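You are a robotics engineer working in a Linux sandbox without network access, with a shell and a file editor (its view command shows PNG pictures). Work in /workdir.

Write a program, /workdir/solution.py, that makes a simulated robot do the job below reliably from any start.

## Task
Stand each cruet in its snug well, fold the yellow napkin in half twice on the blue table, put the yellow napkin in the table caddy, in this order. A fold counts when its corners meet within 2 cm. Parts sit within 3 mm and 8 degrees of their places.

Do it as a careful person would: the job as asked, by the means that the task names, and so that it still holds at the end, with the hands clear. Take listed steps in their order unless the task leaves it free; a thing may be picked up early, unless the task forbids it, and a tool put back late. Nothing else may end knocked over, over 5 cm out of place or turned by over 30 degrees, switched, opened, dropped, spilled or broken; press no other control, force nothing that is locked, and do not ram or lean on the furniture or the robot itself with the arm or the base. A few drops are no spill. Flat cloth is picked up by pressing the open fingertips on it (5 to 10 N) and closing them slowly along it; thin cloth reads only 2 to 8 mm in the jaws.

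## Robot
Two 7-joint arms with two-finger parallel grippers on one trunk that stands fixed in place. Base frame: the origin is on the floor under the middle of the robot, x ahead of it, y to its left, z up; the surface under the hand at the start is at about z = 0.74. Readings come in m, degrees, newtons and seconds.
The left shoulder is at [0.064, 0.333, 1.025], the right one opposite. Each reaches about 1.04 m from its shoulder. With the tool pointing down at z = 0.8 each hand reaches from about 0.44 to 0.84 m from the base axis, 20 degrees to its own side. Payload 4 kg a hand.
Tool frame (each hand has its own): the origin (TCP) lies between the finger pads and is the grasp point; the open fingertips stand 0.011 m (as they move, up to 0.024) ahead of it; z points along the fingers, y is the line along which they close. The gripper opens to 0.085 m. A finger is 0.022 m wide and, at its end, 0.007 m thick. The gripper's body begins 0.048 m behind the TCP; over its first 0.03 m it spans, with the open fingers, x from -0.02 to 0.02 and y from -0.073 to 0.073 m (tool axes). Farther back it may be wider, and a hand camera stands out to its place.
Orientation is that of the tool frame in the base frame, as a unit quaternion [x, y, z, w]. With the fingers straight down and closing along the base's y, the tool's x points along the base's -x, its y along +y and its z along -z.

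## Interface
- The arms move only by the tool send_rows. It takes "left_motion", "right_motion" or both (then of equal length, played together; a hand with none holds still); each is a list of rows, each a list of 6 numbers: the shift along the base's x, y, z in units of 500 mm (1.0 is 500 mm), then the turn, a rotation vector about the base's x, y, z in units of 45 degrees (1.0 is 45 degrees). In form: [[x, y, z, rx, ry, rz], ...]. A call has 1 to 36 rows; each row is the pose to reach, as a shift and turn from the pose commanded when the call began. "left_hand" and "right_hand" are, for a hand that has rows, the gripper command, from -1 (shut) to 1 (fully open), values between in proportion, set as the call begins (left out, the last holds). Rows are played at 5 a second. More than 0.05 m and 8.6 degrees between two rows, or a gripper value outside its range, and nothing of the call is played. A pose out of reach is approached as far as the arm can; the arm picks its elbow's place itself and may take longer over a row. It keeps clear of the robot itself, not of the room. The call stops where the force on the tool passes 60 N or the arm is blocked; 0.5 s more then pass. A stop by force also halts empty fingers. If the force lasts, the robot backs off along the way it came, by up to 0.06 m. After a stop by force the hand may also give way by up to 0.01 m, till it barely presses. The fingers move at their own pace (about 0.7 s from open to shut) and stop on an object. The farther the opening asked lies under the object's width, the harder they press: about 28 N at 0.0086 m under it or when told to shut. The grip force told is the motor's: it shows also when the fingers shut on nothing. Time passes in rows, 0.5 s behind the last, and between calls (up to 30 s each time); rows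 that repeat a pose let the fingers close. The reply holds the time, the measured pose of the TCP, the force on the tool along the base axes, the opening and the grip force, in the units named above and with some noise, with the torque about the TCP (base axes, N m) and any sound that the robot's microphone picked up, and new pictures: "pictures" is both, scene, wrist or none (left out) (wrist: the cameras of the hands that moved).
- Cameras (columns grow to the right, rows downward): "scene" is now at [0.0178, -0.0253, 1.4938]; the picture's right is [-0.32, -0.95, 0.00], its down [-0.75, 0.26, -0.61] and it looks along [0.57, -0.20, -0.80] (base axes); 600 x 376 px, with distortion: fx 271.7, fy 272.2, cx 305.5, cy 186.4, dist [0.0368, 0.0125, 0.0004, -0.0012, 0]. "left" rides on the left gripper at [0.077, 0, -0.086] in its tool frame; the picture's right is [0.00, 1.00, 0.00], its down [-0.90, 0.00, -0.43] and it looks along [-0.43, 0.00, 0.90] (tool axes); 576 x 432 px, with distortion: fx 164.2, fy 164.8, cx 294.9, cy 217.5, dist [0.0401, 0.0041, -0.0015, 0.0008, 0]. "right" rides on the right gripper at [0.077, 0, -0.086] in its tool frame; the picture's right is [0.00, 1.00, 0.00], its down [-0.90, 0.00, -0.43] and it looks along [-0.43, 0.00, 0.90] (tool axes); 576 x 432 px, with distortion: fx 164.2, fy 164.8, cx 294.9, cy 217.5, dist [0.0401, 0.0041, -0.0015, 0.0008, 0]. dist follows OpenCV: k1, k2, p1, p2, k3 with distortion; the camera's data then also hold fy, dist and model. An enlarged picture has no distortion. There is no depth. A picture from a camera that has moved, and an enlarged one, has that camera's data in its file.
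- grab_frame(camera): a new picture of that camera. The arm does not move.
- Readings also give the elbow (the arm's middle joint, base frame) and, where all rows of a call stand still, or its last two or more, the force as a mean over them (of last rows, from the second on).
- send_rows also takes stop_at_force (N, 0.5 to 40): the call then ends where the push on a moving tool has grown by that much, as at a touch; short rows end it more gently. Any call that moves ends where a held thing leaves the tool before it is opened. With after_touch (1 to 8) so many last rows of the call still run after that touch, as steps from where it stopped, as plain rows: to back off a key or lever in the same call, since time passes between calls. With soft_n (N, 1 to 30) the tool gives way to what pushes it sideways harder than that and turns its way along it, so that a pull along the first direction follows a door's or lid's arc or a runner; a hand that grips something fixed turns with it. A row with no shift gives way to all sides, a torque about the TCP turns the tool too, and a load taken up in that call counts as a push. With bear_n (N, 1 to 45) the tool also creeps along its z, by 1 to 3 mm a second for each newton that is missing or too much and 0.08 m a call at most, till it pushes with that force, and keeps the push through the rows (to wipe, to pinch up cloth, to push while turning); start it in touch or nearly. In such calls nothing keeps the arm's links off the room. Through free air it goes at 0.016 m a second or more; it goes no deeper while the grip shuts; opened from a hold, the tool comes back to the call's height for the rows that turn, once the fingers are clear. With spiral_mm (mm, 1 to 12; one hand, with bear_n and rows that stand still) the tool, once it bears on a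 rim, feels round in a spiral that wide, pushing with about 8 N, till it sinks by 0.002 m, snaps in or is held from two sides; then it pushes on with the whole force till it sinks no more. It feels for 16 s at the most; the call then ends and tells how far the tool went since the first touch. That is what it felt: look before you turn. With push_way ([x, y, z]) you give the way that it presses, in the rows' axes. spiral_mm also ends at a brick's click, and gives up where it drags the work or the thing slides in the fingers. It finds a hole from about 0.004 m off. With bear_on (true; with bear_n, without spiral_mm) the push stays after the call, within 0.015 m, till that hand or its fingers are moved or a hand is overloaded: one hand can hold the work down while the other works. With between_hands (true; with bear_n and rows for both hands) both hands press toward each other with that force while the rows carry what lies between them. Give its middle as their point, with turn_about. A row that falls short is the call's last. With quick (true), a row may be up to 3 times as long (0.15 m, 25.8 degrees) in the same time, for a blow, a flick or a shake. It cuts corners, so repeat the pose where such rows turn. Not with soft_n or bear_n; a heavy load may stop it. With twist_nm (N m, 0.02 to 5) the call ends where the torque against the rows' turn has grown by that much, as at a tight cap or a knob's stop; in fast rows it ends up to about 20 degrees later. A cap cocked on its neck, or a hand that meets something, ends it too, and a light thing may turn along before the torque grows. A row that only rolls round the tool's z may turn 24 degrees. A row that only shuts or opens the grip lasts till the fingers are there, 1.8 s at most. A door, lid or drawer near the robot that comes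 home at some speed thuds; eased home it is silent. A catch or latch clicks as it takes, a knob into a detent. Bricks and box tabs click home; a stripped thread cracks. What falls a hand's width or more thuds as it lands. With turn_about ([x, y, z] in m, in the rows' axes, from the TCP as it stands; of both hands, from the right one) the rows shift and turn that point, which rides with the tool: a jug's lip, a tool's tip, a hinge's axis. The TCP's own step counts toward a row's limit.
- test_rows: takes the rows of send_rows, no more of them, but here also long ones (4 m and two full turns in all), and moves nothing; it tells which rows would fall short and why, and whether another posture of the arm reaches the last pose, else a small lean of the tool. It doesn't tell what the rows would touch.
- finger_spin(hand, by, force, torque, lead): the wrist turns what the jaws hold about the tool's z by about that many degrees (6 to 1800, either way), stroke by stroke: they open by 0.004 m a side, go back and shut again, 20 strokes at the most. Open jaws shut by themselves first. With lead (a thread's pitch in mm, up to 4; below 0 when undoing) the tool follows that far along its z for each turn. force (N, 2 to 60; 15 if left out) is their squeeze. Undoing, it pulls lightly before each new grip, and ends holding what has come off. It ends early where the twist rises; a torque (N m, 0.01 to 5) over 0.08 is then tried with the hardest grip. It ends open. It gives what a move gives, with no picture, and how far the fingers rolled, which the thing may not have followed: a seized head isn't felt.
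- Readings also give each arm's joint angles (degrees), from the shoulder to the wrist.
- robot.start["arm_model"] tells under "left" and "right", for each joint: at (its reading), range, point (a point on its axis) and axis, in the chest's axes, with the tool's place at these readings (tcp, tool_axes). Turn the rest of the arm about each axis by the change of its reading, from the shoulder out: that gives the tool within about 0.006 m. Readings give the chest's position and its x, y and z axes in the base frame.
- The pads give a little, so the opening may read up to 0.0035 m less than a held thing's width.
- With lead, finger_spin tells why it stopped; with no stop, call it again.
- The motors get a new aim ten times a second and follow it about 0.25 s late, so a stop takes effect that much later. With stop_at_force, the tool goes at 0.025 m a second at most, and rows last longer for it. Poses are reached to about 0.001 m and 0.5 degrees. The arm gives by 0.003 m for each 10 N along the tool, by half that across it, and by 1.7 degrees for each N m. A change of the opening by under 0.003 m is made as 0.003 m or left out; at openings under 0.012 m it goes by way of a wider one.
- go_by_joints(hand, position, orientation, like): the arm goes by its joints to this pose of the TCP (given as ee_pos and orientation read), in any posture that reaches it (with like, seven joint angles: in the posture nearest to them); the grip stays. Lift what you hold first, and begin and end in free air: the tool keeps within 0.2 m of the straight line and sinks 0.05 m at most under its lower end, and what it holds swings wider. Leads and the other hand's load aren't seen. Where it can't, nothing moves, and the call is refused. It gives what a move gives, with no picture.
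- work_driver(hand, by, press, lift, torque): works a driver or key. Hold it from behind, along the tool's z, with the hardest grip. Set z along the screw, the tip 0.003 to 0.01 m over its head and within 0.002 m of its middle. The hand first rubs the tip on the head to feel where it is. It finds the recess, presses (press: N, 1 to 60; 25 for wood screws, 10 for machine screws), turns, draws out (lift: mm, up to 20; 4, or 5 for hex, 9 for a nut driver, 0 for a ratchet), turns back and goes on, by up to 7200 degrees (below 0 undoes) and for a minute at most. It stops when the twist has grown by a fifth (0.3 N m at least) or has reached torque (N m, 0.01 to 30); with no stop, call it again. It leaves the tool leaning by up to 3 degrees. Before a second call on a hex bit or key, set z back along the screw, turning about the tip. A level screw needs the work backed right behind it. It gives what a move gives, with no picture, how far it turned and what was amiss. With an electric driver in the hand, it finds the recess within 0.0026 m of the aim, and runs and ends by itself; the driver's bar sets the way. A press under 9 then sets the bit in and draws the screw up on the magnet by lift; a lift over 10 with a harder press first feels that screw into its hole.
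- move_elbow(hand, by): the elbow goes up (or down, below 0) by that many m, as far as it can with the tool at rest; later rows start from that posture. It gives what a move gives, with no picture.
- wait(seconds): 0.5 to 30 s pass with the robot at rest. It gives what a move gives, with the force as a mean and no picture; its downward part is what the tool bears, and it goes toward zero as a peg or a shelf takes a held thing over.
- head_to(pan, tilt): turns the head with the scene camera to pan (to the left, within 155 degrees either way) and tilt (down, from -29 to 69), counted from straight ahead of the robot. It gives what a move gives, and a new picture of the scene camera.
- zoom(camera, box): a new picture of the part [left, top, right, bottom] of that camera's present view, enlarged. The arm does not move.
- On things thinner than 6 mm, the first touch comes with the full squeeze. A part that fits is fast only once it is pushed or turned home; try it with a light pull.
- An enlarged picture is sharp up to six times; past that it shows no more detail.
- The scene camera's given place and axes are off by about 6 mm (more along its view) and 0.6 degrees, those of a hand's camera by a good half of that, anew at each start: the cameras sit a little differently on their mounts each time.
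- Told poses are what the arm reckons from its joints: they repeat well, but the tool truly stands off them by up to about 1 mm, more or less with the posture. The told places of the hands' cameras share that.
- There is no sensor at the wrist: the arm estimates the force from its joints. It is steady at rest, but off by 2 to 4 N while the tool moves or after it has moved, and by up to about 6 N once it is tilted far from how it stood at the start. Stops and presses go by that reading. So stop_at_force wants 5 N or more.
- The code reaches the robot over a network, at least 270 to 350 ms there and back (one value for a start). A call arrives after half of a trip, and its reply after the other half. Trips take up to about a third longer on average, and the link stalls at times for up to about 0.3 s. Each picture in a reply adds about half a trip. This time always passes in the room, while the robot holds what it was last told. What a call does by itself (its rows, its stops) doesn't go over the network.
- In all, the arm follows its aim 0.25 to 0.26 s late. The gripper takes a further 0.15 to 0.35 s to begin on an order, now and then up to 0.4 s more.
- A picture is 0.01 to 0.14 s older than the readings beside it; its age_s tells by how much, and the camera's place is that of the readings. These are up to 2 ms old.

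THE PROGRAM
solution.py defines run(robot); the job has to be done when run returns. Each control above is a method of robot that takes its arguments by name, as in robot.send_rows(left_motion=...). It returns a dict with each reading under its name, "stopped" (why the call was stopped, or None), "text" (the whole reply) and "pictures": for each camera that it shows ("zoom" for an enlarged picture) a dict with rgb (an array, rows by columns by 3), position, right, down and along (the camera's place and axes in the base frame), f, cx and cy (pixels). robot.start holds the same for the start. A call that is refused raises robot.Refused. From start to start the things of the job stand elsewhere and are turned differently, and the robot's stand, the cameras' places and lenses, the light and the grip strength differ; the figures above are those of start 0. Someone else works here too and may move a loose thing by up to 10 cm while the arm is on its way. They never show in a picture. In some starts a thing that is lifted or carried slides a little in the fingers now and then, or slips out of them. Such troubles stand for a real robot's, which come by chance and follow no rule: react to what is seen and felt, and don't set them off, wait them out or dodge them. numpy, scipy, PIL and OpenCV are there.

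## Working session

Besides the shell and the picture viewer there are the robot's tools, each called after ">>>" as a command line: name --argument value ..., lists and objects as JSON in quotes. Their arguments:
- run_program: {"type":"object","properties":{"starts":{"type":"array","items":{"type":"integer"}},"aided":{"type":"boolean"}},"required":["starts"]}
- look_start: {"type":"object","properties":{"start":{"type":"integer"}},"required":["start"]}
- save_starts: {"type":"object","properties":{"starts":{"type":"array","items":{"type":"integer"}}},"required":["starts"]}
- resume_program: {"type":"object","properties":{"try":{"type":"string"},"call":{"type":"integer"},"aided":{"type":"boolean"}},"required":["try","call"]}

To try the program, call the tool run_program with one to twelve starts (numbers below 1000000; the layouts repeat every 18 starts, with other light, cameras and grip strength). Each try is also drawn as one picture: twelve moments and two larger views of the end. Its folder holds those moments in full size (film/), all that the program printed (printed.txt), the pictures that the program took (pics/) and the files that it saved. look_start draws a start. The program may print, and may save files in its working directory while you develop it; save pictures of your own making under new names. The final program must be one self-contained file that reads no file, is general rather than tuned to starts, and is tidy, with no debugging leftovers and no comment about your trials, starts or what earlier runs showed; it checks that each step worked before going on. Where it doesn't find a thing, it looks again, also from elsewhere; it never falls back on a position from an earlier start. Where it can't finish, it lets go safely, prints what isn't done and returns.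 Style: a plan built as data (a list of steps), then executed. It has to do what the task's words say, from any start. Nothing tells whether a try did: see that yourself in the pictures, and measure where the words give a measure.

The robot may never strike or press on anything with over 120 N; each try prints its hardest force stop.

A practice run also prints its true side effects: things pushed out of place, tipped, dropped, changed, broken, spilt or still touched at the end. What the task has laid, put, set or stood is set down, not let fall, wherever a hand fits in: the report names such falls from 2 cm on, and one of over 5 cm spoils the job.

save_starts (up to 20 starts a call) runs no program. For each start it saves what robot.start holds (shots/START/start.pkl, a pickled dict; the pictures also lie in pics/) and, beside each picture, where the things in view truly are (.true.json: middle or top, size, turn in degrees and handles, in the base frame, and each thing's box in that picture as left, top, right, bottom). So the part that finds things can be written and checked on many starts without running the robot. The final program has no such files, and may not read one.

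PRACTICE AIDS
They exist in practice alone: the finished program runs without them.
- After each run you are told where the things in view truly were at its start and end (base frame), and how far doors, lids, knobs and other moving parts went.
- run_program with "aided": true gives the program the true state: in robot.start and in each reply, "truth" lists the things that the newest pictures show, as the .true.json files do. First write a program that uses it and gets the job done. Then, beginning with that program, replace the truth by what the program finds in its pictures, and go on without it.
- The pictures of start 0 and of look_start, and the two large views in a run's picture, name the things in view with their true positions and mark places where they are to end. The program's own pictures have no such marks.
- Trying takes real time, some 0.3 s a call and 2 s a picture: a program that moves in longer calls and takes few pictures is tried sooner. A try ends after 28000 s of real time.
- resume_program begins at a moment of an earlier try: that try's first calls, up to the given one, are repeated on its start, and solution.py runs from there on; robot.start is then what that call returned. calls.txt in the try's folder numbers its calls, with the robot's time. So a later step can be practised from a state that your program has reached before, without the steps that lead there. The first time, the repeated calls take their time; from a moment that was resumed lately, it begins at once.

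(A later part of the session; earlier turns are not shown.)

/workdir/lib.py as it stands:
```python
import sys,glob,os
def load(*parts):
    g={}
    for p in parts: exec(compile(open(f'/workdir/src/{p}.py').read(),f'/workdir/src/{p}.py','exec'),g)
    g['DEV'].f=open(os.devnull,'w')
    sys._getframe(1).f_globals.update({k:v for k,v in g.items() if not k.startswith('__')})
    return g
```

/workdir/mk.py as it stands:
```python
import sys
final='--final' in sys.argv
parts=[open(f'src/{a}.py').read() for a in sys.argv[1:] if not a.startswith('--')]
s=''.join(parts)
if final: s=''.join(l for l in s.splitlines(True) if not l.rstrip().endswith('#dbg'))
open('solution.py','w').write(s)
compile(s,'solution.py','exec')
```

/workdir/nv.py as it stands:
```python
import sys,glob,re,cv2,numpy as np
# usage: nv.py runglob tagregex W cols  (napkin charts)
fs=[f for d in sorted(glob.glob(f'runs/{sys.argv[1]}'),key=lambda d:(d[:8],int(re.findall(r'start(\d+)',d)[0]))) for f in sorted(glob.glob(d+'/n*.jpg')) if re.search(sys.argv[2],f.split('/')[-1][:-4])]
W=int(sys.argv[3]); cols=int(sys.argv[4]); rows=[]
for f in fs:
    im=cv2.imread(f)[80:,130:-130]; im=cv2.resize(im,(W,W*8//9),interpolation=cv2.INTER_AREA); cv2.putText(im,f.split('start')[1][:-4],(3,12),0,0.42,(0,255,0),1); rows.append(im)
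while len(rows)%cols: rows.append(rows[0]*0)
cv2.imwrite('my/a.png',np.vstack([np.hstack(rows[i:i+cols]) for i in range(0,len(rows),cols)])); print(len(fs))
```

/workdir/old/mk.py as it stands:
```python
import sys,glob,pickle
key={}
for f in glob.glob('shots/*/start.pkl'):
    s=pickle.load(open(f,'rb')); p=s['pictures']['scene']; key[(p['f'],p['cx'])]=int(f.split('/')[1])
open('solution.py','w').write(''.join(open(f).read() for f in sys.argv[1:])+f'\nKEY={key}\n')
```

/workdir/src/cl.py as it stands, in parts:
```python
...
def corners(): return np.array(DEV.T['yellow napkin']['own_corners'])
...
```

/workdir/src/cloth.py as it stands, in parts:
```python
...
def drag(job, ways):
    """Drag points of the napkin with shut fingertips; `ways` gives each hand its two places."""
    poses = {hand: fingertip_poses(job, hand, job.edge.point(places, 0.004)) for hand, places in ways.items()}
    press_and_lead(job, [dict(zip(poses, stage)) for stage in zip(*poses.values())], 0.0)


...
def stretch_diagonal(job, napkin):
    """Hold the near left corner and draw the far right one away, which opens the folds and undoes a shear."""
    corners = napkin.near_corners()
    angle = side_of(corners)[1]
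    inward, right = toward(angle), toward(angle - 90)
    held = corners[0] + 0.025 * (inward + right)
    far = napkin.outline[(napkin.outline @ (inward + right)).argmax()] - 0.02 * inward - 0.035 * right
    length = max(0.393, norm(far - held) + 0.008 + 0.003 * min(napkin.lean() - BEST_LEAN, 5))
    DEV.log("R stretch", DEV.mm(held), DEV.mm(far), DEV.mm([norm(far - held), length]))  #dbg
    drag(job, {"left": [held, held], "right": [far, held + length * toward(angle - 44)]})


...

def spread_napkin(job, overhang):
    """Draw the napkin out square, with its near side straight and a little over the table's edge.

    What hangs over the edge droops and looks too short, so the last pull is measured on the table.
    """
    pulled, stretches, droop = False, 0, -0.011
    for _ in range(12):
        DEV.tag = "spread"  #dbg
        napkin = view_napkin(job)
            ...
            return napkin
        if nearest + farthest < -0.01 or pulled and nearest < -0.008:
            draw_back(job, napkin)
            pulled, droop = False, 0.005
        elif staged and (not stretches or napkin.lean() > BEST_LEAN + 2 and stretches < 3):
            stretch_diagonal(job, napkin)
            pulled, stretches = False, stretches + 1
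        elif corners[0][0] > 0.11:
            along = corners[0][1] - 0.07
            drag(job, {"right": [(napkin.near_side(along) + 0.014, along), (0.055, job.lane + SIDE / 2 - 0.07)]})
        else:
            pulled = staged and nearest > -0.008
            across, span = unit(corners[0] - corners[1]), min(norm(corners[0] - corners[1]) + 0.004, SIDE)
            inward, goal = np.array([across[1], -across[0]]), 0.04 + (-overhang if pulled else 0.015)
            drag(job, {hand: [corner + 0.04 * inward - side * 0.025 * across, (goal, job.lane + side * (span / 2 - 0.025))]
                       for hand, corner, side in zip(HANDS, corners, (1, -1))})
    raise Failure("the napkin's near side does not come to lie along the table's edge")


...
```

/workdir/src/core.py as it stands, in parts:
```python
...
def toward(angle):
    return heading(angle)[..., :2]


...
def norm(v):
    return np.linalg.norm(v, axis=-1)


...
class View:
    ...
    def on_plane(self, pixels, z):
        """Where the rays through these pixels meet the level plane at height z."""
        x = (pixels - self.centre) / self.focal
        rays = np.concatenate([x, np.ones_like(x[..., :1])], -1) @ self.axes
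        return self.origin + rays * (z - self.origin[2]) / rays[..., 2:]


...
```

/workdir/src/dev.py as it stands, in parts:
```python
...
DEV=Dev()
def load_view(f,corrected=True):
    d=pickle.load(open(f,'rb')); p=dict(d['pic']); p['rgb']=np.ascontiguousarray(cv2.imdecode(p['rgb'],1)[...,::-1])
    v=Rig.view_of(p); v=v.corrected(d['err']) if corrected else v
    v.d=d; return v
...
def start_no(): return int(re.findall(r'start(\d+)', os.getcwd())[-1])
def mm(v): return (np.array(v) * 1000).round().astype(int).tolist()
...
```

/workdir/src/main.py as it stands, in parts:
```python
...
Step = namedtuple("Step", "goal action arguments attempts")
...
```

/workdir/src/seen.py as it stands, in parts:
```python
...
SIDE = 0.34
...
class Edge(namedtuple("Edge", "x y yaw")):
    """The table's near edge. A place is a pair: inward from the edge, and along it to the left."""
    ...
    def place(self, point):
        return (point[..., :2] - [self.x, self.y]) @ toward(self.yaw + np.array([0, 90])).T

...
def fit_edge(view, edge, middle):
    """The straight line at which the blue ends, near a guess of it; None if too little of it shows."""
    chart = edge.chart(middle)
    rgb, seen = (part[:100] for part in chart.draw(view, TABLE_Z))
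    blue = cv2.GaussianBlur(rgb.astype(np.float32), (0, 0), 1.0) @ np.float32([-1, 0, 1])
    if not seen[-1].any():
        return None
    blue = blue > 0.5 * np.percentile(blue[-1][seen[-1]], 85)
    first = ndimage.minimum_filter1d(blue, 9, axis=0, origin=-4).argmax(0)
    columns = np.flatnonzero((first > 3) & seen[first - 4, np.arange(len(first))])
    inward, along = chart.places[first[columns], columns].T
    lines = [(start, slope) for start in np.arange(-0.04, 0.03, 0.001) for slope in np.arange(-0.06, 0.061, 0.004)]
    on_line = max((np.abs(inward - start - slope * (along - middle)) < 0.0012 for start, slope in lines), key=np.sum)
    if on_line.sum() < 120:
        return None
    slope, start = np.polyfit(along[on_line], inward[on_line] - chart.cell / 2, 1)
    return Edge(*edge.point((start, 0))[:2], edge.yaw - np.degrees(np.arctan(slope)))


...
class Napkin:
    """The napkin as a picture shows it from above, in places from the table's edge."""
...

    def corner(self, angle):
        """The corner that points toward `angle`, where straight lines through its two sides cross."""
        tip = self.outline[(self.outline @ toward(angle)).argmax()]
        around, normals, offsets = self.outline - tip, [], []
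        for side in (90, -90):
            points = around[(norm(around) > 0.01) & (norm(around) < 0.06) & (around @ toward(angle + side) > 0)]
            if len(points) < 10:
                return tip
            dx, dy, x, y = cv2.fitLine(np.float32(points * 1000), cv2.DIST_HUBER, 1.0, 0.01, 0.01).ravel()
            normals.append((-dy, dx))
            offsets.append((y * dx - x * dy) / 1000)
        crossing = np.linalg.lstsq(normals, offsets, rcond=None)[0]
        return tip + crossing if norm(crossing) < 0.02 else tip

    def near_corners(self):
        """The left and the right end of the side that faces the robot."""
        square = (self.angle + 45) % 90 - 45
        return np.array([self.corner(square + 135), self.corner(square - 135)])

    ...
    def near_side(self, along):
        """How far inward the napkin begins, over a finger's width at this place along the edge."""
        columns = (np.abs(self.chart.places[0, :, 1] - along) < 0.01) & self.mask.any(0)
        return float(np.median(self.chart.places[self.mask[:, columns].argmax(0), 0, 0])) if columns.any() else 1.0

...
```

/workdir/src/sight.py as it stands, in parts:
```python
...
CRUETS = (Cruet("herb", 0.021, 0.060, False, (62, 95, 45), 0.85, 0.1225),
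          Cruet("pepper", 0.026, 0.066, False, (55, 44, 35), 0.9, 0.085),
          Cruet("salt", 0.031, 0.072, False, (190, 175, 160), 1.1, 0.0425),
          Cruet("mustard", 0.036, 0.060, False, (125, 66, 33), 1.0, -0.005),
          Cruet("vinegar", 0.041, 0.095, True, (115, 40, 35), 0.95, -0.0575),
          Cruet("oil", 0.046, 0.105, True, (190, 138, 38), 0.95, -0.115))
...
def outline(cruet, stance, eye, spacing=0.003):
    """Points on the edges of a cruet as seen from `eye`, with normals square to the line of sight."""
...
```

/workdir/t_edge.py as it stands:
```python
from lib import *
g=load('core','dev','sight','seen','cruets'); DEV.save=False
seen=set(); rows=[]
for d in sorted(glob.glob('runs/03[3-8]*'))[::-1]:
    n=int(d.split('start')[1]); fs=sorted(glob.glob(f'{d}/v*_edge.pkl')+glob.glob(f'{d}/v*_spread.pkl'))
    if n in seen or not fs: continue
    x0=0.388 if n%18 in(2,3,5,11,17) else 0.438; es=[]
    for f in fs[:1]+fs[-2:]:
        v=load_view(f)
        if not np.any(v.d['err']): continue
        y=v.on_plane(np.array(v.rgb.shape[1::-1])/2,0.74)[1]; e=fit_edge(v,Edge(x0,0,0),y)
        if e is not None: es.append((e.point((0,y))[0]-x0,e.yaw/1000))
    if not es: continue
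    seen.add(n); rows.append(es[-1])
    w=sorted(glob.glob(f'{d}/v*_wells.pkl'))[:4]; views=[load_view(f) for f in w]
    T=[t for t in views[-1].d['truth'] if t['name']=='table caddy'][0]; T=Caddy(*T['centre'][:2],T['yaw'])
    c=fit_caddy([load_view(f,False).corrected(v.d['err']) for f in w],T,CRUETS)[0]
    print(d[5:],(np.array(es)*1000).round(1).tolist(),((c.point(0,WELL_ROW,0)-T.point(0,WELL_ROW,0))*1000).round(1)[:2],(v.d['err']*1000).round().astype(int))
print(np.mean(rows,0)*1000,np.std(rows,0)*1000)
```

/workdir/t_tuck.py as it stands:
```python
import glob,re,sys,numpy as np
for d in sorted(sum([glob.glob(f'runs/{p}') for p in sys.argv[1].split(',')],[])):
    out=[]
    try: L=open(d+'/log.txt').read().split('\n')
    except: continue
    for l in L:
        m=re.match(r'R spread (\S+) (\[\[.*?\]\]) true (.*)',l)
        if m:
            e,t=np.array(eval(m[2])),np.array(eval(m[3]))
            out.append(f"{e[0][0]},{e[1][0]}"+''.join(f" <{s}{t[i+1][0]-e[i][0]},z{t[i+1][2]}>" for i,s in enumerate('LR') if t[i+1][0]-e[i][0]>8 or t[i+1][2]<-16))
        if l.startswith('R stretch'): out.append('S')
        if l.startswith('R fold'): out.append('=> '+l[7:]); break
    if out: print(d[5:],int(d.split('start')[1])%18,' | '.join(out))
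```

View /workdir/my/a.png

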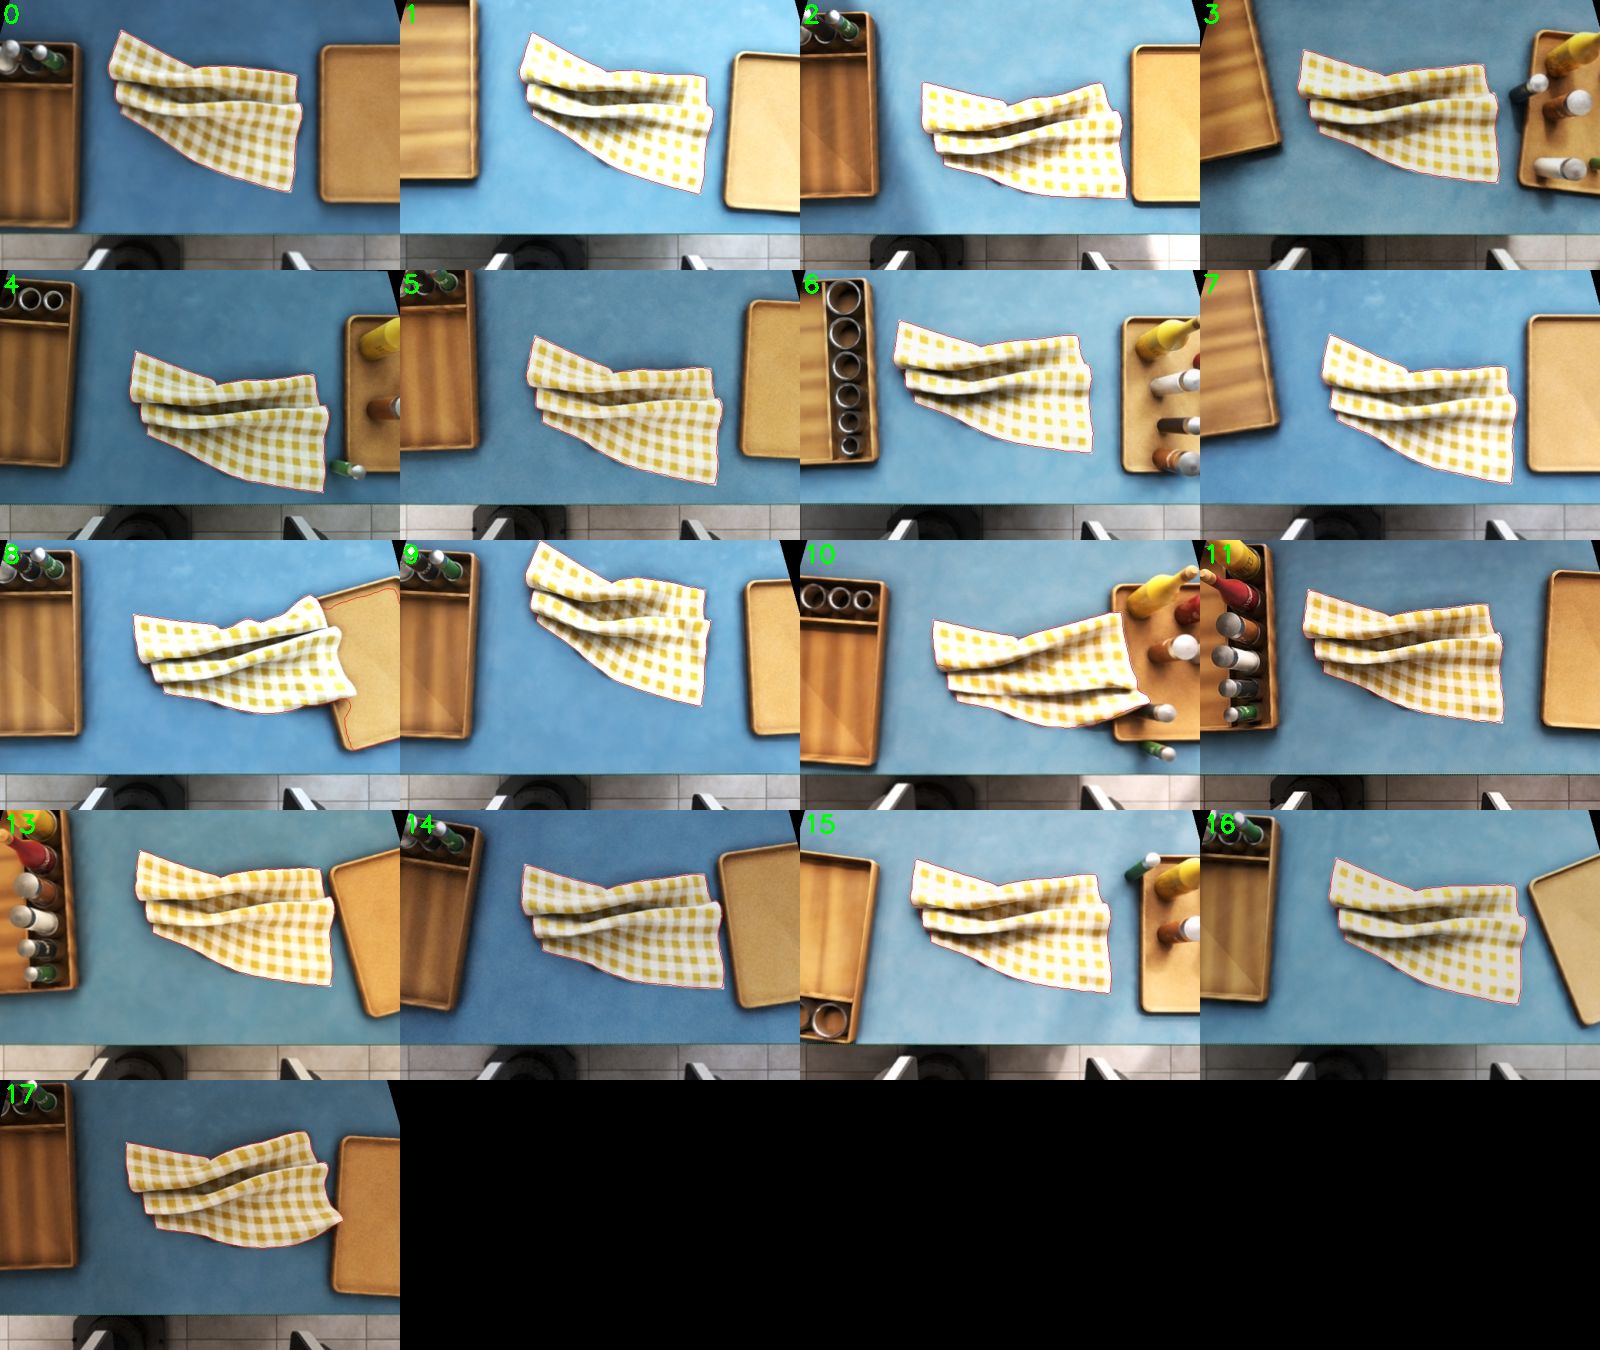

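```bash
cd /workdir; python - <<'E'
s=open('src/cloth.py').read()
s=s.replace('''            along = corners[0][1] - 0.07
            drag(job, {"right": [(napkin.near_side(along) + 0.014, along), (0.055, job.lane + SIDE / 2 - 0.07)]})
''','''            draw_near(job, napkin)
''')
s=s.replace('''def spread_napkin(job, overhang):''','''def draw_near(job, napkin):
    """Draw the near left corner of the crumpled napkin toward the table's edge."""
    along = napkin.near_corners()[0][1] - 0.07
    drag(job, {"right": [(napkin.near_side(along) + 0.014, along), (0.055, job.lane + SIDE / 2 - 0.07)]})


def spread_napkin(job, overhang):''')
open('src/cloth.py','w').write(s)
E
cat > src/x16.py <<'E'


def fake_seated(job):
    job.stances = {c: None for c in CRUETS}; job.seated = set(CRUETS)
def build_plan():
    return [Step("table", find_table, (), 2), Step("wells", measure_wells, (), 3), Step("fake", fake_seated, (), 1),
        Step("find the napkin", find_napkin, (), 3), Step("spread", spread_napkin, (0.019,), 1)]
_v = start_no() // 18 % 4
def draw_near(job, napkin):
    c = napkin.near_corners()[0]; along = c[1] - 0.07; x = napkin.near_side(along) + 0.014; y = job.lane + SIDE / 2 - 0.07
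    if _v == 0: way = [(x, along), (x, y), (0.055, y)]
    if _v == 1: way = [(x, along), (x + 0.03, (y + along) / 2), (x + 0.02, y), (0.055, y)]
    if _v == 2: way = [(x, along), (0.055, along), (0.055, y)]
    if _v == 3:
        along = c[1] - 0.13; x = napkin.near_side(along) + 0.014; y = job.lane + SIDE / 2 - 0.13
        way = [(x, along), (x, y), (0.04, y)]
    drag(job, {"right": way})
E
python mk.py core dev sight seen cruets cloth main x16
```

```text
(no output)
```

>>> run_program --starts '[8,26,44,62,10,28,46,64]' --aided true

```text
start 8: the program ran to its end; ended at 218 s after 73 calls; force stops 0; side effects: none; picture: runs/039_start8/film.png
truly, at the start (base frame, m): table caddy middle [0.663, 0.056, 0.753], turned -89.0 degrees; oil cruet middle [0.712, -0.573, 0.798], turned -18.0 degrees; vinegar cruet middle [0.655, -0.641, 0.793], turned -103.0 degrees; mustard cruet middle [0.616, -0.579, 0.776], turned 133.0 degrees; salt cruet middle [0.51, -0.562, 0.782], turned -61.0 degrees; pepper cruet middle [0.521, -0.606, 0.779], turned -160.0 degrees; herb cruet middle [0.562, -0.647, 0.776], turned -74.0 degrees; yellow napkin middle [0.64, -0.369, 0.753], its own corners [[0.714, -0.186, 0.741], [0.578, -0.238, 0.741], [0.584, -0.543, 0.747], [0.73, -0.485, 0.755]], 43% lying open; blue table top [0.813, -0.26, 0.74], turned -90.0 degrees; table caddy top [0.629, 0.055, 0.747], turned -89.0 degrees; cork tray middle [0.628, -0.587, 0.747], turned -74.0 degrees
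truly, at the end (base frame, m): table caddy middle [0.663, 0.056, 0.753], turned -89.0 degrees; oil cruet middle [0.712, -0.573, 0.798], turned -18.0 degrees; vinegar cruet middle [0.655, -0.641, 0.793], turned -103.0 degrees; mustard cruet middle [0.616, -0.579, 0.776], turned 133.0 degrees; salt cruet middle [0.51, -0.562, 0.782], turned -61.0 degrees; pepper cruet middle [0.521, -0.606, 0.779], turned -160.0 degrees; herb cruet middle [0.562, -0.647, 0.776], turned -74.0 degrees; yellow napkin middle [0.589, -0.306, 0.74], its own corners [[0.763, -0.141, 0.741], [0.426, -0.133, 0.739], [0.422, -0.466, 0.736], [0.755, -0.465, 0.741]], 98% lying open; blue table top [0.813, -0.26, 0.74], turned -90.0 degrees; table caddy top [0.629, 0.055, 0.747], turned -89.0 degrees; cork tray middle [0.628, -0.587, 0.747], turned -74.0 degrees
Done: the cruets stand in their wells and the folded napkin lies in the caddy.

start 26: the program ran to its end; ended at 218 s after 73 calls; force stops 0; side effects: none; picture: runs/039_start26/film.png
truly, at the start (base frame, m): table caddy middle [0.663, 0.056, 0.753], turned -89.0 degrees; oil cruet middle [0.712, -0.573, 0.798], turned -18.0 degrees; vinegar cruet middle [0.655, -0.641, 0.793], turned -103.0 degrees; mustard cruet middle [0.616, -0.579, 0.776], turned 133.0 degrees; salt cruet middle [0.51, -0.562, 0.782], turned -61.0 degrees; pepper cruet middle [0.521, -0.606, 0.779], turned -160.0 degrees; herb cruet middle [0.562, -0.647, 0.776], turned -74.0 degrees; yellow napkin middle [0.64, -0.369, 0.753], its own corners [[0.714, -0.186, 0.741], [0.578, -0.238, 0.741], [0.584, -0.543, 0.747], [0.73, -0.485, 0.755]], 43% lying open; blue table top [0.813, -0.26, 0.74], turned -90.0 degrees; table caddy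 top [0.629, 0.055, 0.747], turned -89.0 degrees; cork tray middle [0.628, -0.587, 0.747], turned -74.0 degrees
truly, at the end (base frame, m): table caddy middle [0.663, 0.056, 0.753], turned -89.0 degrees; oil cruet middle [0.712, -0.573, 0.798], turned -18.0 degrees; vinegar cruet middle [0.655, -0.641, 0.793], turned -103.0 degrees; mustard cruet middle [0.616, -0.579, 0.776], turned 133.0 degrees; salt cruet middle [0.51, -0.562, 0.782], turned -61.0 degrees; pepper cruet middle [0.521, -0.606, 0.779], turned -160.0 degrees; herb cruet middle [0.562, -0.647, 0.776], turned -74.0 degrees; yellow napkin middle [0.586, -0.305, 0.74], its own corners [[0.761, -0.14, 0.741], [0.424, -0.133, 0.738], [0.42, -0.465, 0.733], [0.753, -0.465, 0.741]], 98% lying open; blue table top [0.813, -0.26, 0.74], turned -90.0 degrees; table caddy top [0.629, 0.055, 0.747], turned -89.0 degrees; cork tray middle [0.628, -0.587, 0.747], turned -74.0 degrees
Done: the cruets stand in their wells and the folded napkin lies in the caddy.

start 44: the program ran to its end; ended at 275 s after 91 calls; force stops 0; side effects: none; picture: runs/039_start44/film.png
truly, at the start (base frame, m): table caddy middle [0.663, 0.056, 0.753], turned -89.0 degrees; oil cruet middle [0.712, -0.573, 0.798], turned -18.0 degrees; vinegar cruet middle [0.655, -0.641, 0.793], turned -103.0 degrees; mustard cruet middle [0.616, -0.579, 0.776], turned 133.0 degrees; salt cruet middle [0.51, -0.562, 0.782], turned -61.0 degrees; pepper cruet middle [0.521, -0.606, 0.779], turned -160.0 degrees; herb cruet middle [0.562, -0.647, 0.776], turned -74.0 degrees; yellow napkin middle [0.64, -0.369, 0.753], its own corners [[0.714, -0.186, 0.741], [0.578, -0.238, 0.741], [0.584, -0.543, 0.747],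 [0.73, -0.485, 0.755]], 43% lying open; blue table top [0.813, -0.26, 0.74], turned -90.0 degrees; table caddy top [0.629, 0.055, 0.747], turned -89.0 degrees; cork tray middle [0.628, -0.587, 0.747], turned -74.0 degrees
truly, at the end (base frame, m): table caddy middle [0.663, 0.056, 0.753], turned -89.0 degrees; oil cruet middle [0.712, -0.573, 0.798], turned -18.0 degrees; vinegar cruet middle [0.655, -0.641, 0.793], turned -103.0 degrees; mustard cruet middle [0.616, -0.579, 0.776], turned 133.0 degrees; salt cruet middle [0.51, -0.562, 0.782], turned -61.0 degrees; pepper cruet middle [0.521, -0.606, 0.779], turned -160.0 degrees; herb cruet middle [0.562, -0.647, 0.776], turned -74.0 degrees; yellow napkin middle [0.587, -0.305, 0.74], its own corners [[0.761, -0.137, 0.741], [0.424, -0.134, 0.738], [0.424, -0.465, 0.73], [0.749, -0.466, 0.741]], 98% lying open; blue table top [0.813, -0.26, 0.74], turned -90.0 degrees; table caddy top [0.629, 0.055, 0.747], turned -89.0 degrees; cork tray middle [0.628, -0.587, 0.747], turned -74.0 degrees
Done: the cruets stand in their wells and the folded napkin lies in the caddy.

start 62: the program ran to its end; ended at 189 s after 64 calls; force stops 0; side effects: none; picture: runs/039_start62/film.png
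truly, at the start (base frame, m): table caddy middle [0.663, 0.056, 0.753], turned -89.0 degrees; oil cruet middle [0.712, -0.573, 0.798], turned -18.0 degrees; vinegar cruet middle [0.655, -0.641, 0.793], turned -103.0 degrees; mustard cruet middle [0.616, -0.579, 0.776], turned 133.0 degrees; salt cruet middle [0.51, -0.562, 0.782], turned -61.0 degrees; pepper cruet middle [0.521, -0.606, 0.779], turned -160.0 degrees; herb cruet middle [0.562, -0.647, 0.776], turned -74.0 degrees; yellow napkin middle [0.64, -0.369, 0.753], its own corners [[0.714, -0.186, 0.741], [0.578, -0.238, 0.741], [0.584, -0.543, 0.747], [0.73, -0.485, 0.755]], 43% lying open; blue table top [0.813, -0.26, 0.74], turned -90.0 degrees; table caddy top [0.629, 0.055, 0.747], turned -89.0 degrees; cork tray middle [0.628, -0.587, 0.747], turned -74.0 degrees
truly, at the end (base frame, m): table caddy middle [0.663, 0.056, 0.753], turned -89.0 degrees; oil cruet middle [0.712, -0.573, 0.798], turned -18.0 degrees; vinegar cruet middle [0.655, -0.641, 0.793], turned -103.0 degrees; mustard cruet middle [0.616, -0.579, 0.776], turned 133.0 degrees; salt cruet middle [0.51, -0.562, 0.782], turned -61.0 degrees; pepper cruet middle [0.521, -0.606, 0.779], turned -160.0 degrees; herb cruet middle [0.562, -0.647, 0.776], turned -74.0 degrees; yellow napkin middle [0.57, -0.318, 0.739], its own corners [[0.752, -0.173, 0.741], [0.423, -0.135, 0.736], [0.429, -0.459, 0.703], [0.716, -0.473, 0.743]], 90% lying open; blue table top [0.813, -0.26, 0.74], turned -90.0 degrees; table caddy top [0.629, 0.055, 0.747], turned -89.0 degrees; cork tray middle [0.628, -0.587, 0.747], turned -74.0 degrees
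Done: the cruets stand in their wells and the folded napkin lies in the caddy.

start 10: the program ran to its end; ended at 224 s after 71 calls; force stops 0; side effects: none; picture: runs/039_start10/film.png
truly, at the start (base frame, m): table caddy middle [0.622, -0.005, 0.753], turned -94.0 degrees; oil cruet middle [0.727, -0.587, 0.798], turned 83.0 degrees; vinegar cruet middle [0.711, -0.664, 0.793], turned -89.0 degrees; mustard cruet middle [0.645, -0.617, 0.776], turned 98.0 degrees; salt cruet middle [0.644, -0.681, 0.782], turned -34.0 degrees; pepper cruet middle [0.55, -0.586, 0.779], turned -89.0 degrees; herb cruet middle [0.489, -0.598, 0.77], turned -150.0 degrees; yellow napkin middle [0.616, -0.415, 0.751], its own corners [[0.705, -0.239, 0.742], [0.566, -0.279, 0.741], [0.564, -0.583, 0.75], [0.684, -0.545, 0.748]], 44% lying open; blue table top [0.813, -0.31, 0.74], turned -90.0 degrees; table caddy top [0.588, -0.003, 0.747], turned -94.0 degrees; cork tray middle [0.631, -0.625, 0.747], turned -89.0 degrees
truly, at the end (base frame, m): table caddy middle [0.622, -0.005, 0.753], turned -94.0 degrees; oil cruet middle [0.727, -0.587, 0.798], turned 83.0 degrees; vinegar cruet middle [0.711, -0.664, 0.793], turned -89.0 degrees; mustard cruet middle [0.645, -0.617, 0.776], turned 98.0 degrees; salt cruet middle [0.644, -0.681, 0.782], turned -34.0 degrees; pepper cruet middle [0.55, -0.586, 0.779], turned -89.0 degrees; herb cruet middle [0.489, -0.598, 0.77], turned -150.0 degrees; yellow napkin middle [0.581, -0.361, 0.742], its own corners [[0.76, -0.217, 0.741], [0.423, -0.186, 0.738], [0.421, -0.519, 0.734], [0.69, -0.52, 0.741]], 88% lying open; blue table top [0.813, -0.31, 0.74], turned -90.0 degrees; table caddy top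 [0.588, -0.003, 0.747], turned -94.0 degrees; cork tray middle [0.631, -0.625, 0.747], turned -89.0 degrees
Done: the cruets stand in their wells and the folded napkin lies in the caddy.

start 28: the program ran to its end; ended at 288 s after 89 calls; force stops 0; side effects: none; picture: runs/039_start28/film.png
truly, at the start (base frame, m): table caddy middle [0.622, -0.005, 0.753], turned -94.0 degrees; oil cruet middle [0.727, -0.587, 0.798], turned 83.0 degrees; vinegar cruet middle [0.711, -0.664, 0.793], turned -89.0 degrees; mustard cruet middle [0.645, -0.617, 0.776], turned 98.0 degrees; salt cruet middle [0.644, -0.681, 0.782], turned -34.0 degrees; pepper cruet middle [0.55, -0.586, 0.779], turned -89.0 degrees; herb cruet middle [0.489, -0.598, 0.77], turned -150.0 degrees; yellow napkin middle [0.616, -0.415, 0.751], its own corners [[0.705, -0.239, 0.742], [0.566, -0.279, 0.741], [0.564, -0.583, 0.75], [0.684, -0.545, 0.748]], 44% lying open; blue table top [0.813, -0.31, 0.74], turned -90.0 degrees; table caddy top [0.588, -0.003, 0.747], turned -94.0 degrees; cork tray middle [0.631, -0.625, 0.747], turned -89.0 degrees
truly, at the end (base frame, m): table caddy middle [0.622, -0.005, 0.753], turned -94.0 degrees; oil cruet middle [0.727, -0.587, 0.798], turned 83.0 degrees; vinegar cruet middle [0.711, -0.664, 0.793], turned -89.0 degrees; mustard cruet middle [0.645, -0.617, 0.776], turned 98.0 degrees; salt cruet middle [0.644, -0.681, 0.782], turned -34.0 degrees; pepper cruet middle [0.55, -0.586, 0.779], turned -89.0 degrees; herb cruet middle [0.489, -0.598, 0.77], turned -150.0 degrees; yellow napkin middle [0.581, -0.363, 0.741], its own corners [[0.743, -0.211, 0.741], [0.423, -0.187, 0.739], [0.42, -0.518, 0.733], [0.753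, -0.528, 0.741]], 92% lying open; blue table top [0.813, -0.31, 0.74], turned -90.0 degrees; table caddy top [0.588, -0.003, 0.747], turned -94.0 degrees; cork tray middle [0.631, -0.625, 0.747], turned -89.0 degrees
Done: the cruets stand in their wells and the folded napkin lies in the caddy.

start 46: the program ran to its end; ended at 229 s after 71 calls; force stops 0; side effects: none; picture: runs/039_start46/film.png
truly, at the start (base frame, m): table caddy middle [0.622, -0.005, 0.753], turned -94.0 degrees; oil cruet middle [0.728, -0.587, 0.798], turned 83.0 degrees; vinegar cruet middle [0.712, -0.664, 0.793], turned -89.0 degrees; mustard cruet middle [0.645, -0.617, 0.776], turned 98.0 degrees; salt cruet middle [0.645, -0.681, 0.782], turned -34.0 degrees; pepper cruet middle [0.551, -0.586, 0.779], turned -89.0 degrees; herb cruet middle [0.489, -0.598, 0.77], turned -150.0 degrees; yellow napkin middle [0.616, -0.415, 0.751], its own corners [[0.705, -0.239, 0.742], [0.566, -0.279, 0.741], [0.564, -0.582, 0.75], [0.684, -0.545, 0.748]], 44% lying open; blue table top [0.813, -0.31, 0.74], turned -90.0 degrees; table caddy top [0.588, -0.003, 0.747], turned -94.0 degrees; cork tray middle [0.631, -0.625, 0.747], turned -89.0 degrees
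truly, at the end (base frame, m): table caddy middle [0.702, 0.012, 0.753], turned -94.0 degrees; oil cruet middle [0.728, -0.587, 0.798], turned 83.0 degrees; vinegar cruet middle [0.712, -0.664, 0.793], turned -89.0 degrees; mustard cruet middle [0.645, -0.617, 0.776], turned 98.0 degrees; salt cruet middle [0.645, -0.681, 0.782], turned -34.0 degrees; pepper cruet middle [0.551, -0.586, 0.779], turned -89.0 degrees; herb cruet middle [0.489, -0.598, 0.77], turned -150.0 degrees; yellow napkin middle [0.583, -0.361, 0.743], its own corners [[0.736, -0.206, 0.741], [0.426, -0.188, 0.74], [0.422, -0.519, 0.736], [0.695, -0.529, 0.741]], 87% lying open; blue table top [0.813, -0.31, 0.74], turned -90.0 degrees; table caddy top [0.668, 0.015, 0.747], turned -94.0 degrees; cork tray middle [0.631, -0.625, 0.747], turned -89.0 degrees
Done: the cruets stand in their wells and the folded napkin lies in the caddy.

start 64: the program ran to its end; ended at 219 s after 111 calls; force stops 0; side effects: none; picture: runs/039_start64/film.png
truly, at the start (base frame, m): table caddy middle [0.622, -0.005, 0.753], turned -94.0 degrees; oil cruet middle [0.727, -0.587, 0.798], turned 83.0 degrees; vinegar cruet middle [0.711, -0.664, 0.793], turned -89.0 degrees; mustard cruet middle [0.645, -0.617, 0.776], turned 98.0 degrees; salt cruet middle [0.644, -0.681, 0.782], turned -34.0 degrees; pepper cruet middle [0.55, -0.586, 0.779], turned -89.0 degrees; herb cruet middle [0.489, -0.598, 0.77], turned -150.0 degrees; yellow napkin middle [0.616, -0.415, 0.751], its own corners [[0.705, -0.239, 0.742], [0.566, -0.279, 0.741], [0.564, -0.583, 0.75], [0.684, -0.545, 0.748]], 44% lying open; blue table top [0.813, -0.31, 0.74], turned -90.0 degrees; table caddy top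 [0.588, -0.003, 0.747], turned -94.0 degrees; cork tray middle [0.631, -0.625, 0.747], turned -89.0 degrees
truly, at the end (base frame, m): table caddy middle [0.622, -0.005, 0.753], turned -94.0 degrees; oil cruet middle [0.727, -0.587, 0.798], turned 83.0 degrees; vinegar cruet middle [0.711, -0.664, 0.793], turned -89.0 degrees; mustard cruet middle [0.645, -0.617, 0.776], turned 98.0 degrees; salt cruet middle [0.644, -0.681, 0.782], turned -34.0 degrees; pepper cruet middle [0.55, -0.586, 0.779], turned -89.0 degrees; herb cruet middle [0.489, -0.598, 0.77], turned -150.0 degrees; yellow napkin middle [0.572, -0.325, 0.747], its own corners [[0.703, -0.176, 0.741], [0.568, -0.181, 0.741], [0.422, -0.435, 0.741], [0.594, -0.483, 0.741]], 54% lying open; blue table top [0.813, -0.31, 0.74], turned -90.0 degrees; table caddy top [0.588, -0.003, 0.747], turned -94.0 degrees; cork tray middle [0.631, -0.625, 0.747], turned -89.0 degrees
spread: the napkin's near side does not come to lie along the table's edge
Not done: spread
```

```bash
cd /workdir; python t_tuck.py "039*" | cut -c1-260; python nv.py "039_start[12468][068]" "spread" 260 6; ls runs/039_start{10,28,46,26}/n*spread.jpg | cut -d/ -f2 | uniq -c
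```

```text
039_start10 10 125,99 <R28,z10> | 66,36 | 16,14 | S | 17,50 | 15,17 | -17,-15
039_start26 8 137,141 | 59,20 | 16,13 | S | 16,4 | S | 17,10 | -16,-13
039_start28 10 148,58 <R67,z10> | 56,64 | 18,15 | S | 13,16 | S | 12,4 | S | 26,-11 | 19,10 | -17,-29 <R11,z-7>
039_start44 8 137,143 | 72,-17 <R23,z1> | 20,5 <R25,z1> | S | 21,-2 | S | 27,10 | -16,-4 | 26,23 | -16,-9
039_start46 10 124,121 | 76,-10 <R-16,z-39> | 20,-3 <R-19,z-31> | S | 19,21 | S | 25,47 | -16,-16
039_start62 8 138,142 | 107,12 <R39,z1> | 20,8 <R37,z1> | S | 19,32 <R19,z1> | -23,-31 <R19,z-37>
039_start64 10 126,59 <R66,z10> | 112,21 | 117,7 | 119,-2 | 123,-5 | 121,-7 | 120,-9 | 122,-12 | 122,-12 | 122,-15 | 124,-15 | 123,-16
039_start8 8 136,142 | 63,17 | 18,14 | S | 19,4 | S | 25,11 | -14,-14
26
      6 039_start10
      6 039_start26
      8 039_start28
      6 039_start46
```

View /workdir/my/a.png

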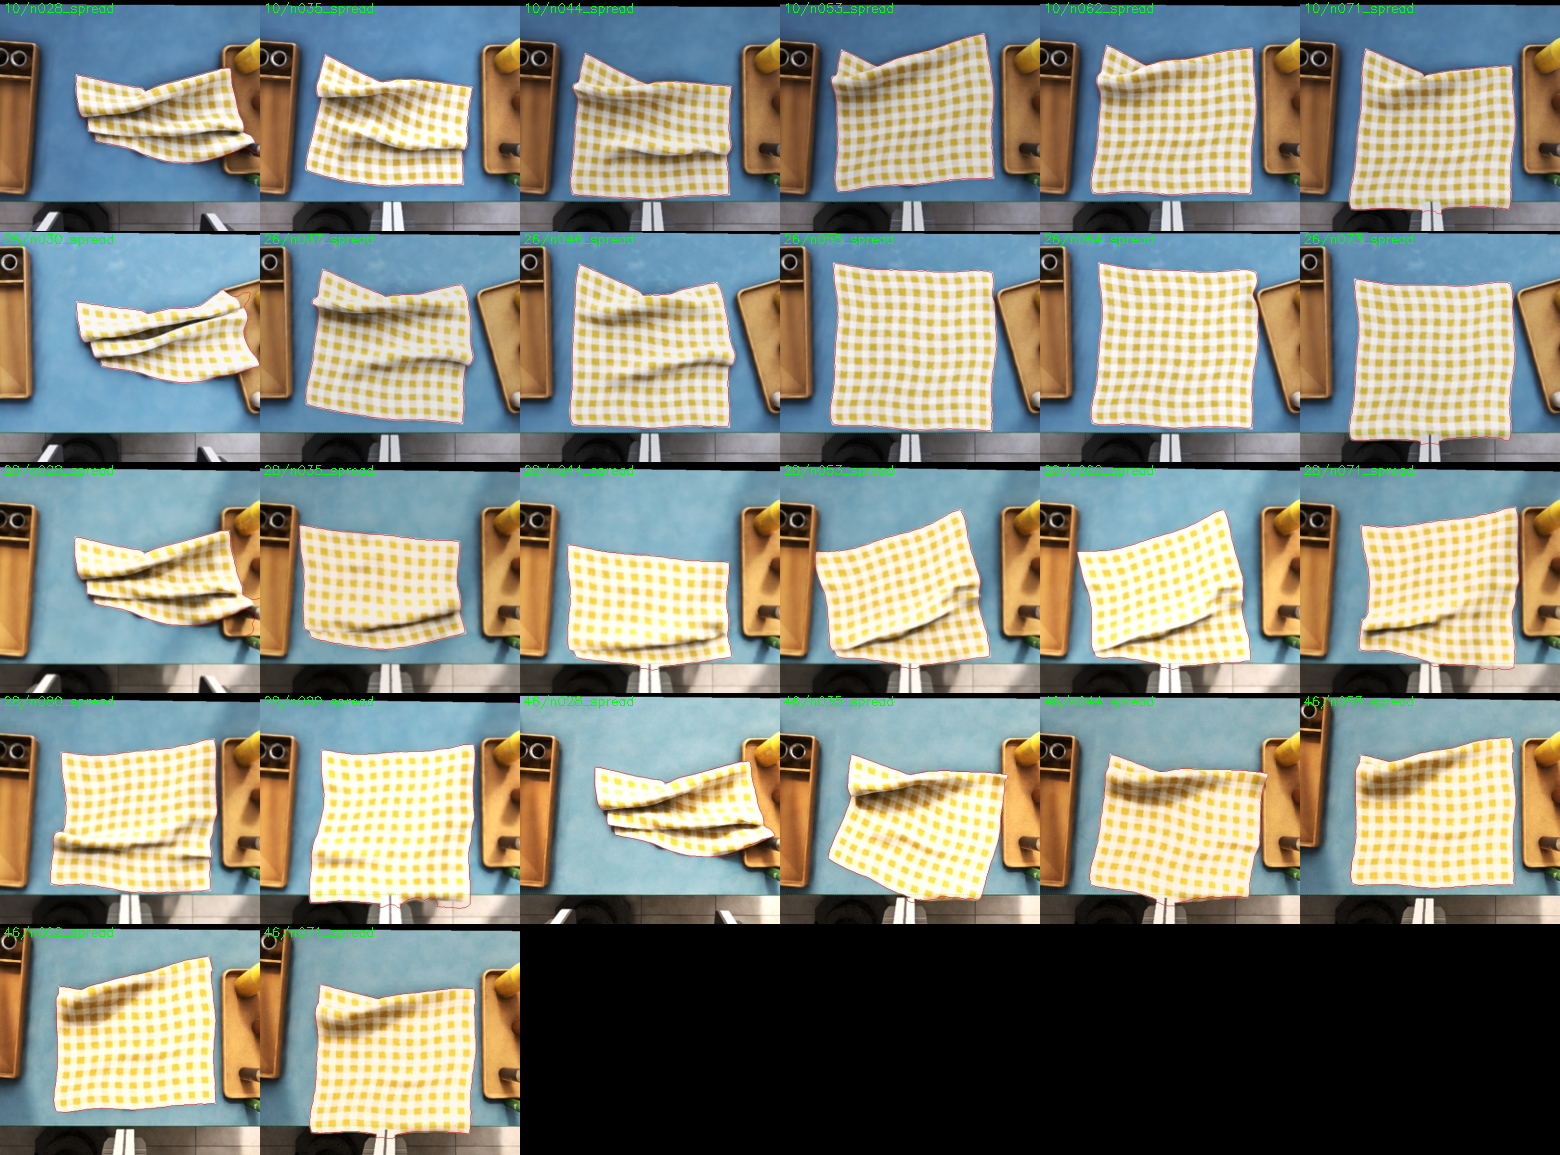

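```bash
cd /workdir; python - <<'E'
s=open('src/cloth.py').read()
old=s[s.index('def draw_near(job, napkin):'):s.index('def spread_napkin(job, overhang):')]
s=s.replace(old,'''def draw_near(job, napkin):
    """Draw the crumpled napkin into its lane by its near left corner, and only then toward the table's edge."""
    along, lane = napkin.tip(135)[1] - 0.07, job.lane + SIDE / 2 - 0.07
    inward = napkin.near_side(along) + 0.014
    drag(job, {"right": [(inward, along), (inward, lane), (0.055, lane)]})


''')
s=s.replace('''`ways` gives each hand its two places."""''','''`ways` gives each hand its places."""''')
s=s.replace("far = napkin.outline[(napkin.outline @ (inward + right)).argmax()] - 0.02","far = napkin.tip(angle - 45) - 0.02")
open('src/cloth.py','w').write(s)
s=open('src/seen.py').read()
s=s.replace('''    def corner(self, angle):
        """The corner that points toward `angle`, where straight lines through its two sides cross."""
        tip = self.outline[(self.outline @ toward(angle)).argmax()]
''','''    def tip(self, angle):
        return self.outline[(self.outline @ toward(angle)).argmax()]

    def corner(self, angle):
        """The corner that points toward `angle`, where straight lines through its two sides cross."""
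        tip = self.tip(angle)
''')
open('src/seen.py','w').write(s)
E
cat > t_first.py <<'E'
from lib import *
import collections
g=load('core','dev','sight','seen','cruets'); DEV.save=False
R=collections.defaultdict(list)
for d in sorted(glob.glob('runs/03*')):
    n=int(d.split('start')[1]); fs=sorted(glob.glob(f'{d}/v*_spread.pkl'))
    if not fs: continue
    v=load_view(fs[0]); x0=0.388 if n%18 in(2,3,5,11,17) else 0.438
    y=v.on_plane(np.array(v.rgb.shape[1::-1])/2,0.74)[1]; e=fit_edge(v,Edge(x0,0,0),y)
    T=[t for t in v.d['truth'] if t['name']=='yellow napkin']
    if e is None or not T: print(d,'none'); continue
    N=Napkin(v,e,y); c=e.place(np.array(T[0]['own_corners']))[1]
    R[n%18].append((mm(N.tip(135)-c),mm(N.near_corners()[0]-c)))
for k in sorted(R): print(k,[a for a,b in R[k]],'old',max(norm(np.array(b)) for a,b in R[k]).round())
E
python t_first.py | cut -c1-220
```

```text
0 [[1, -1], [3, -3], [1, -2], [1, -1], [2, -1], [3, -2]] old 5.0
1 [[3, -4], [-2, -1], [2, 0], [1, -1], [1, -1], [-2, -1], [3, -3]] old 3.0
2 [[3, -1], [4, 1], [3, 2]] old 1.0
3 [[1, -1], [3, 0], [3, 0], [1, 0], [2, 0], [1, 0], [3, -2], [1, -1]] old 3.0
4 [[-2, -2], [-3, -2], [1, 0], [1, -4], [2, -3], [-1, -3]] old 7.0
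5 [[3, -2]] old 3.0
6 [[3, -1]] old 4.0
7 [[3, 0], [2, 0]] old 9.0
8 [[2, 0], [3, 1], [3, -1], [3, 1], [2, -1], [4, -1], [3, -2], [3, -1], [2, 0], [4, -1], [4, 1], [2, 2], [2, 0]] old 3.0
9 [[0, -4], [1, 3]] old 11.0
10 [[3, 0], [4, 1], [2, -1], [2, 1], [2, 0], [3, 1]] old 28.0
11 [[3, -3], [3, -3], [3, -2], [2, 1]] old 6.0
13 [[2, -2], [3, 0], [3, -1], [2, -2], [3, -2], [0, -3], [3, -1], [2, 1]] old 4.0
14 [[1, 1], [4, 0], [2, 1]] old 3.0
15 [[3, -1], [2, -3], [2, -1], [1, -1], [2, -2], [5, -2], [2, 0]] old 4.0
16 [[2, -2]] old 4.0
17 [[5, 1], [3, 0], [4, 1]] old 4.0
```

```bash
cd /workdir; sed -i 's/rgb, seen = (part\[:100\] for part/rgb, seen = (part[:108] for part/; s/for start in np.arange(-0.04, 0.03, 0.001)/for start in np.arange(-0.04, 0.04, 0.001)/' src/seen.py; python t_edge.py | tail -1; python mk.py core dev sight seen cruets cloth main x11
```

```text
[ 2.8823 -0.241 ] [1.208 0.242]
```

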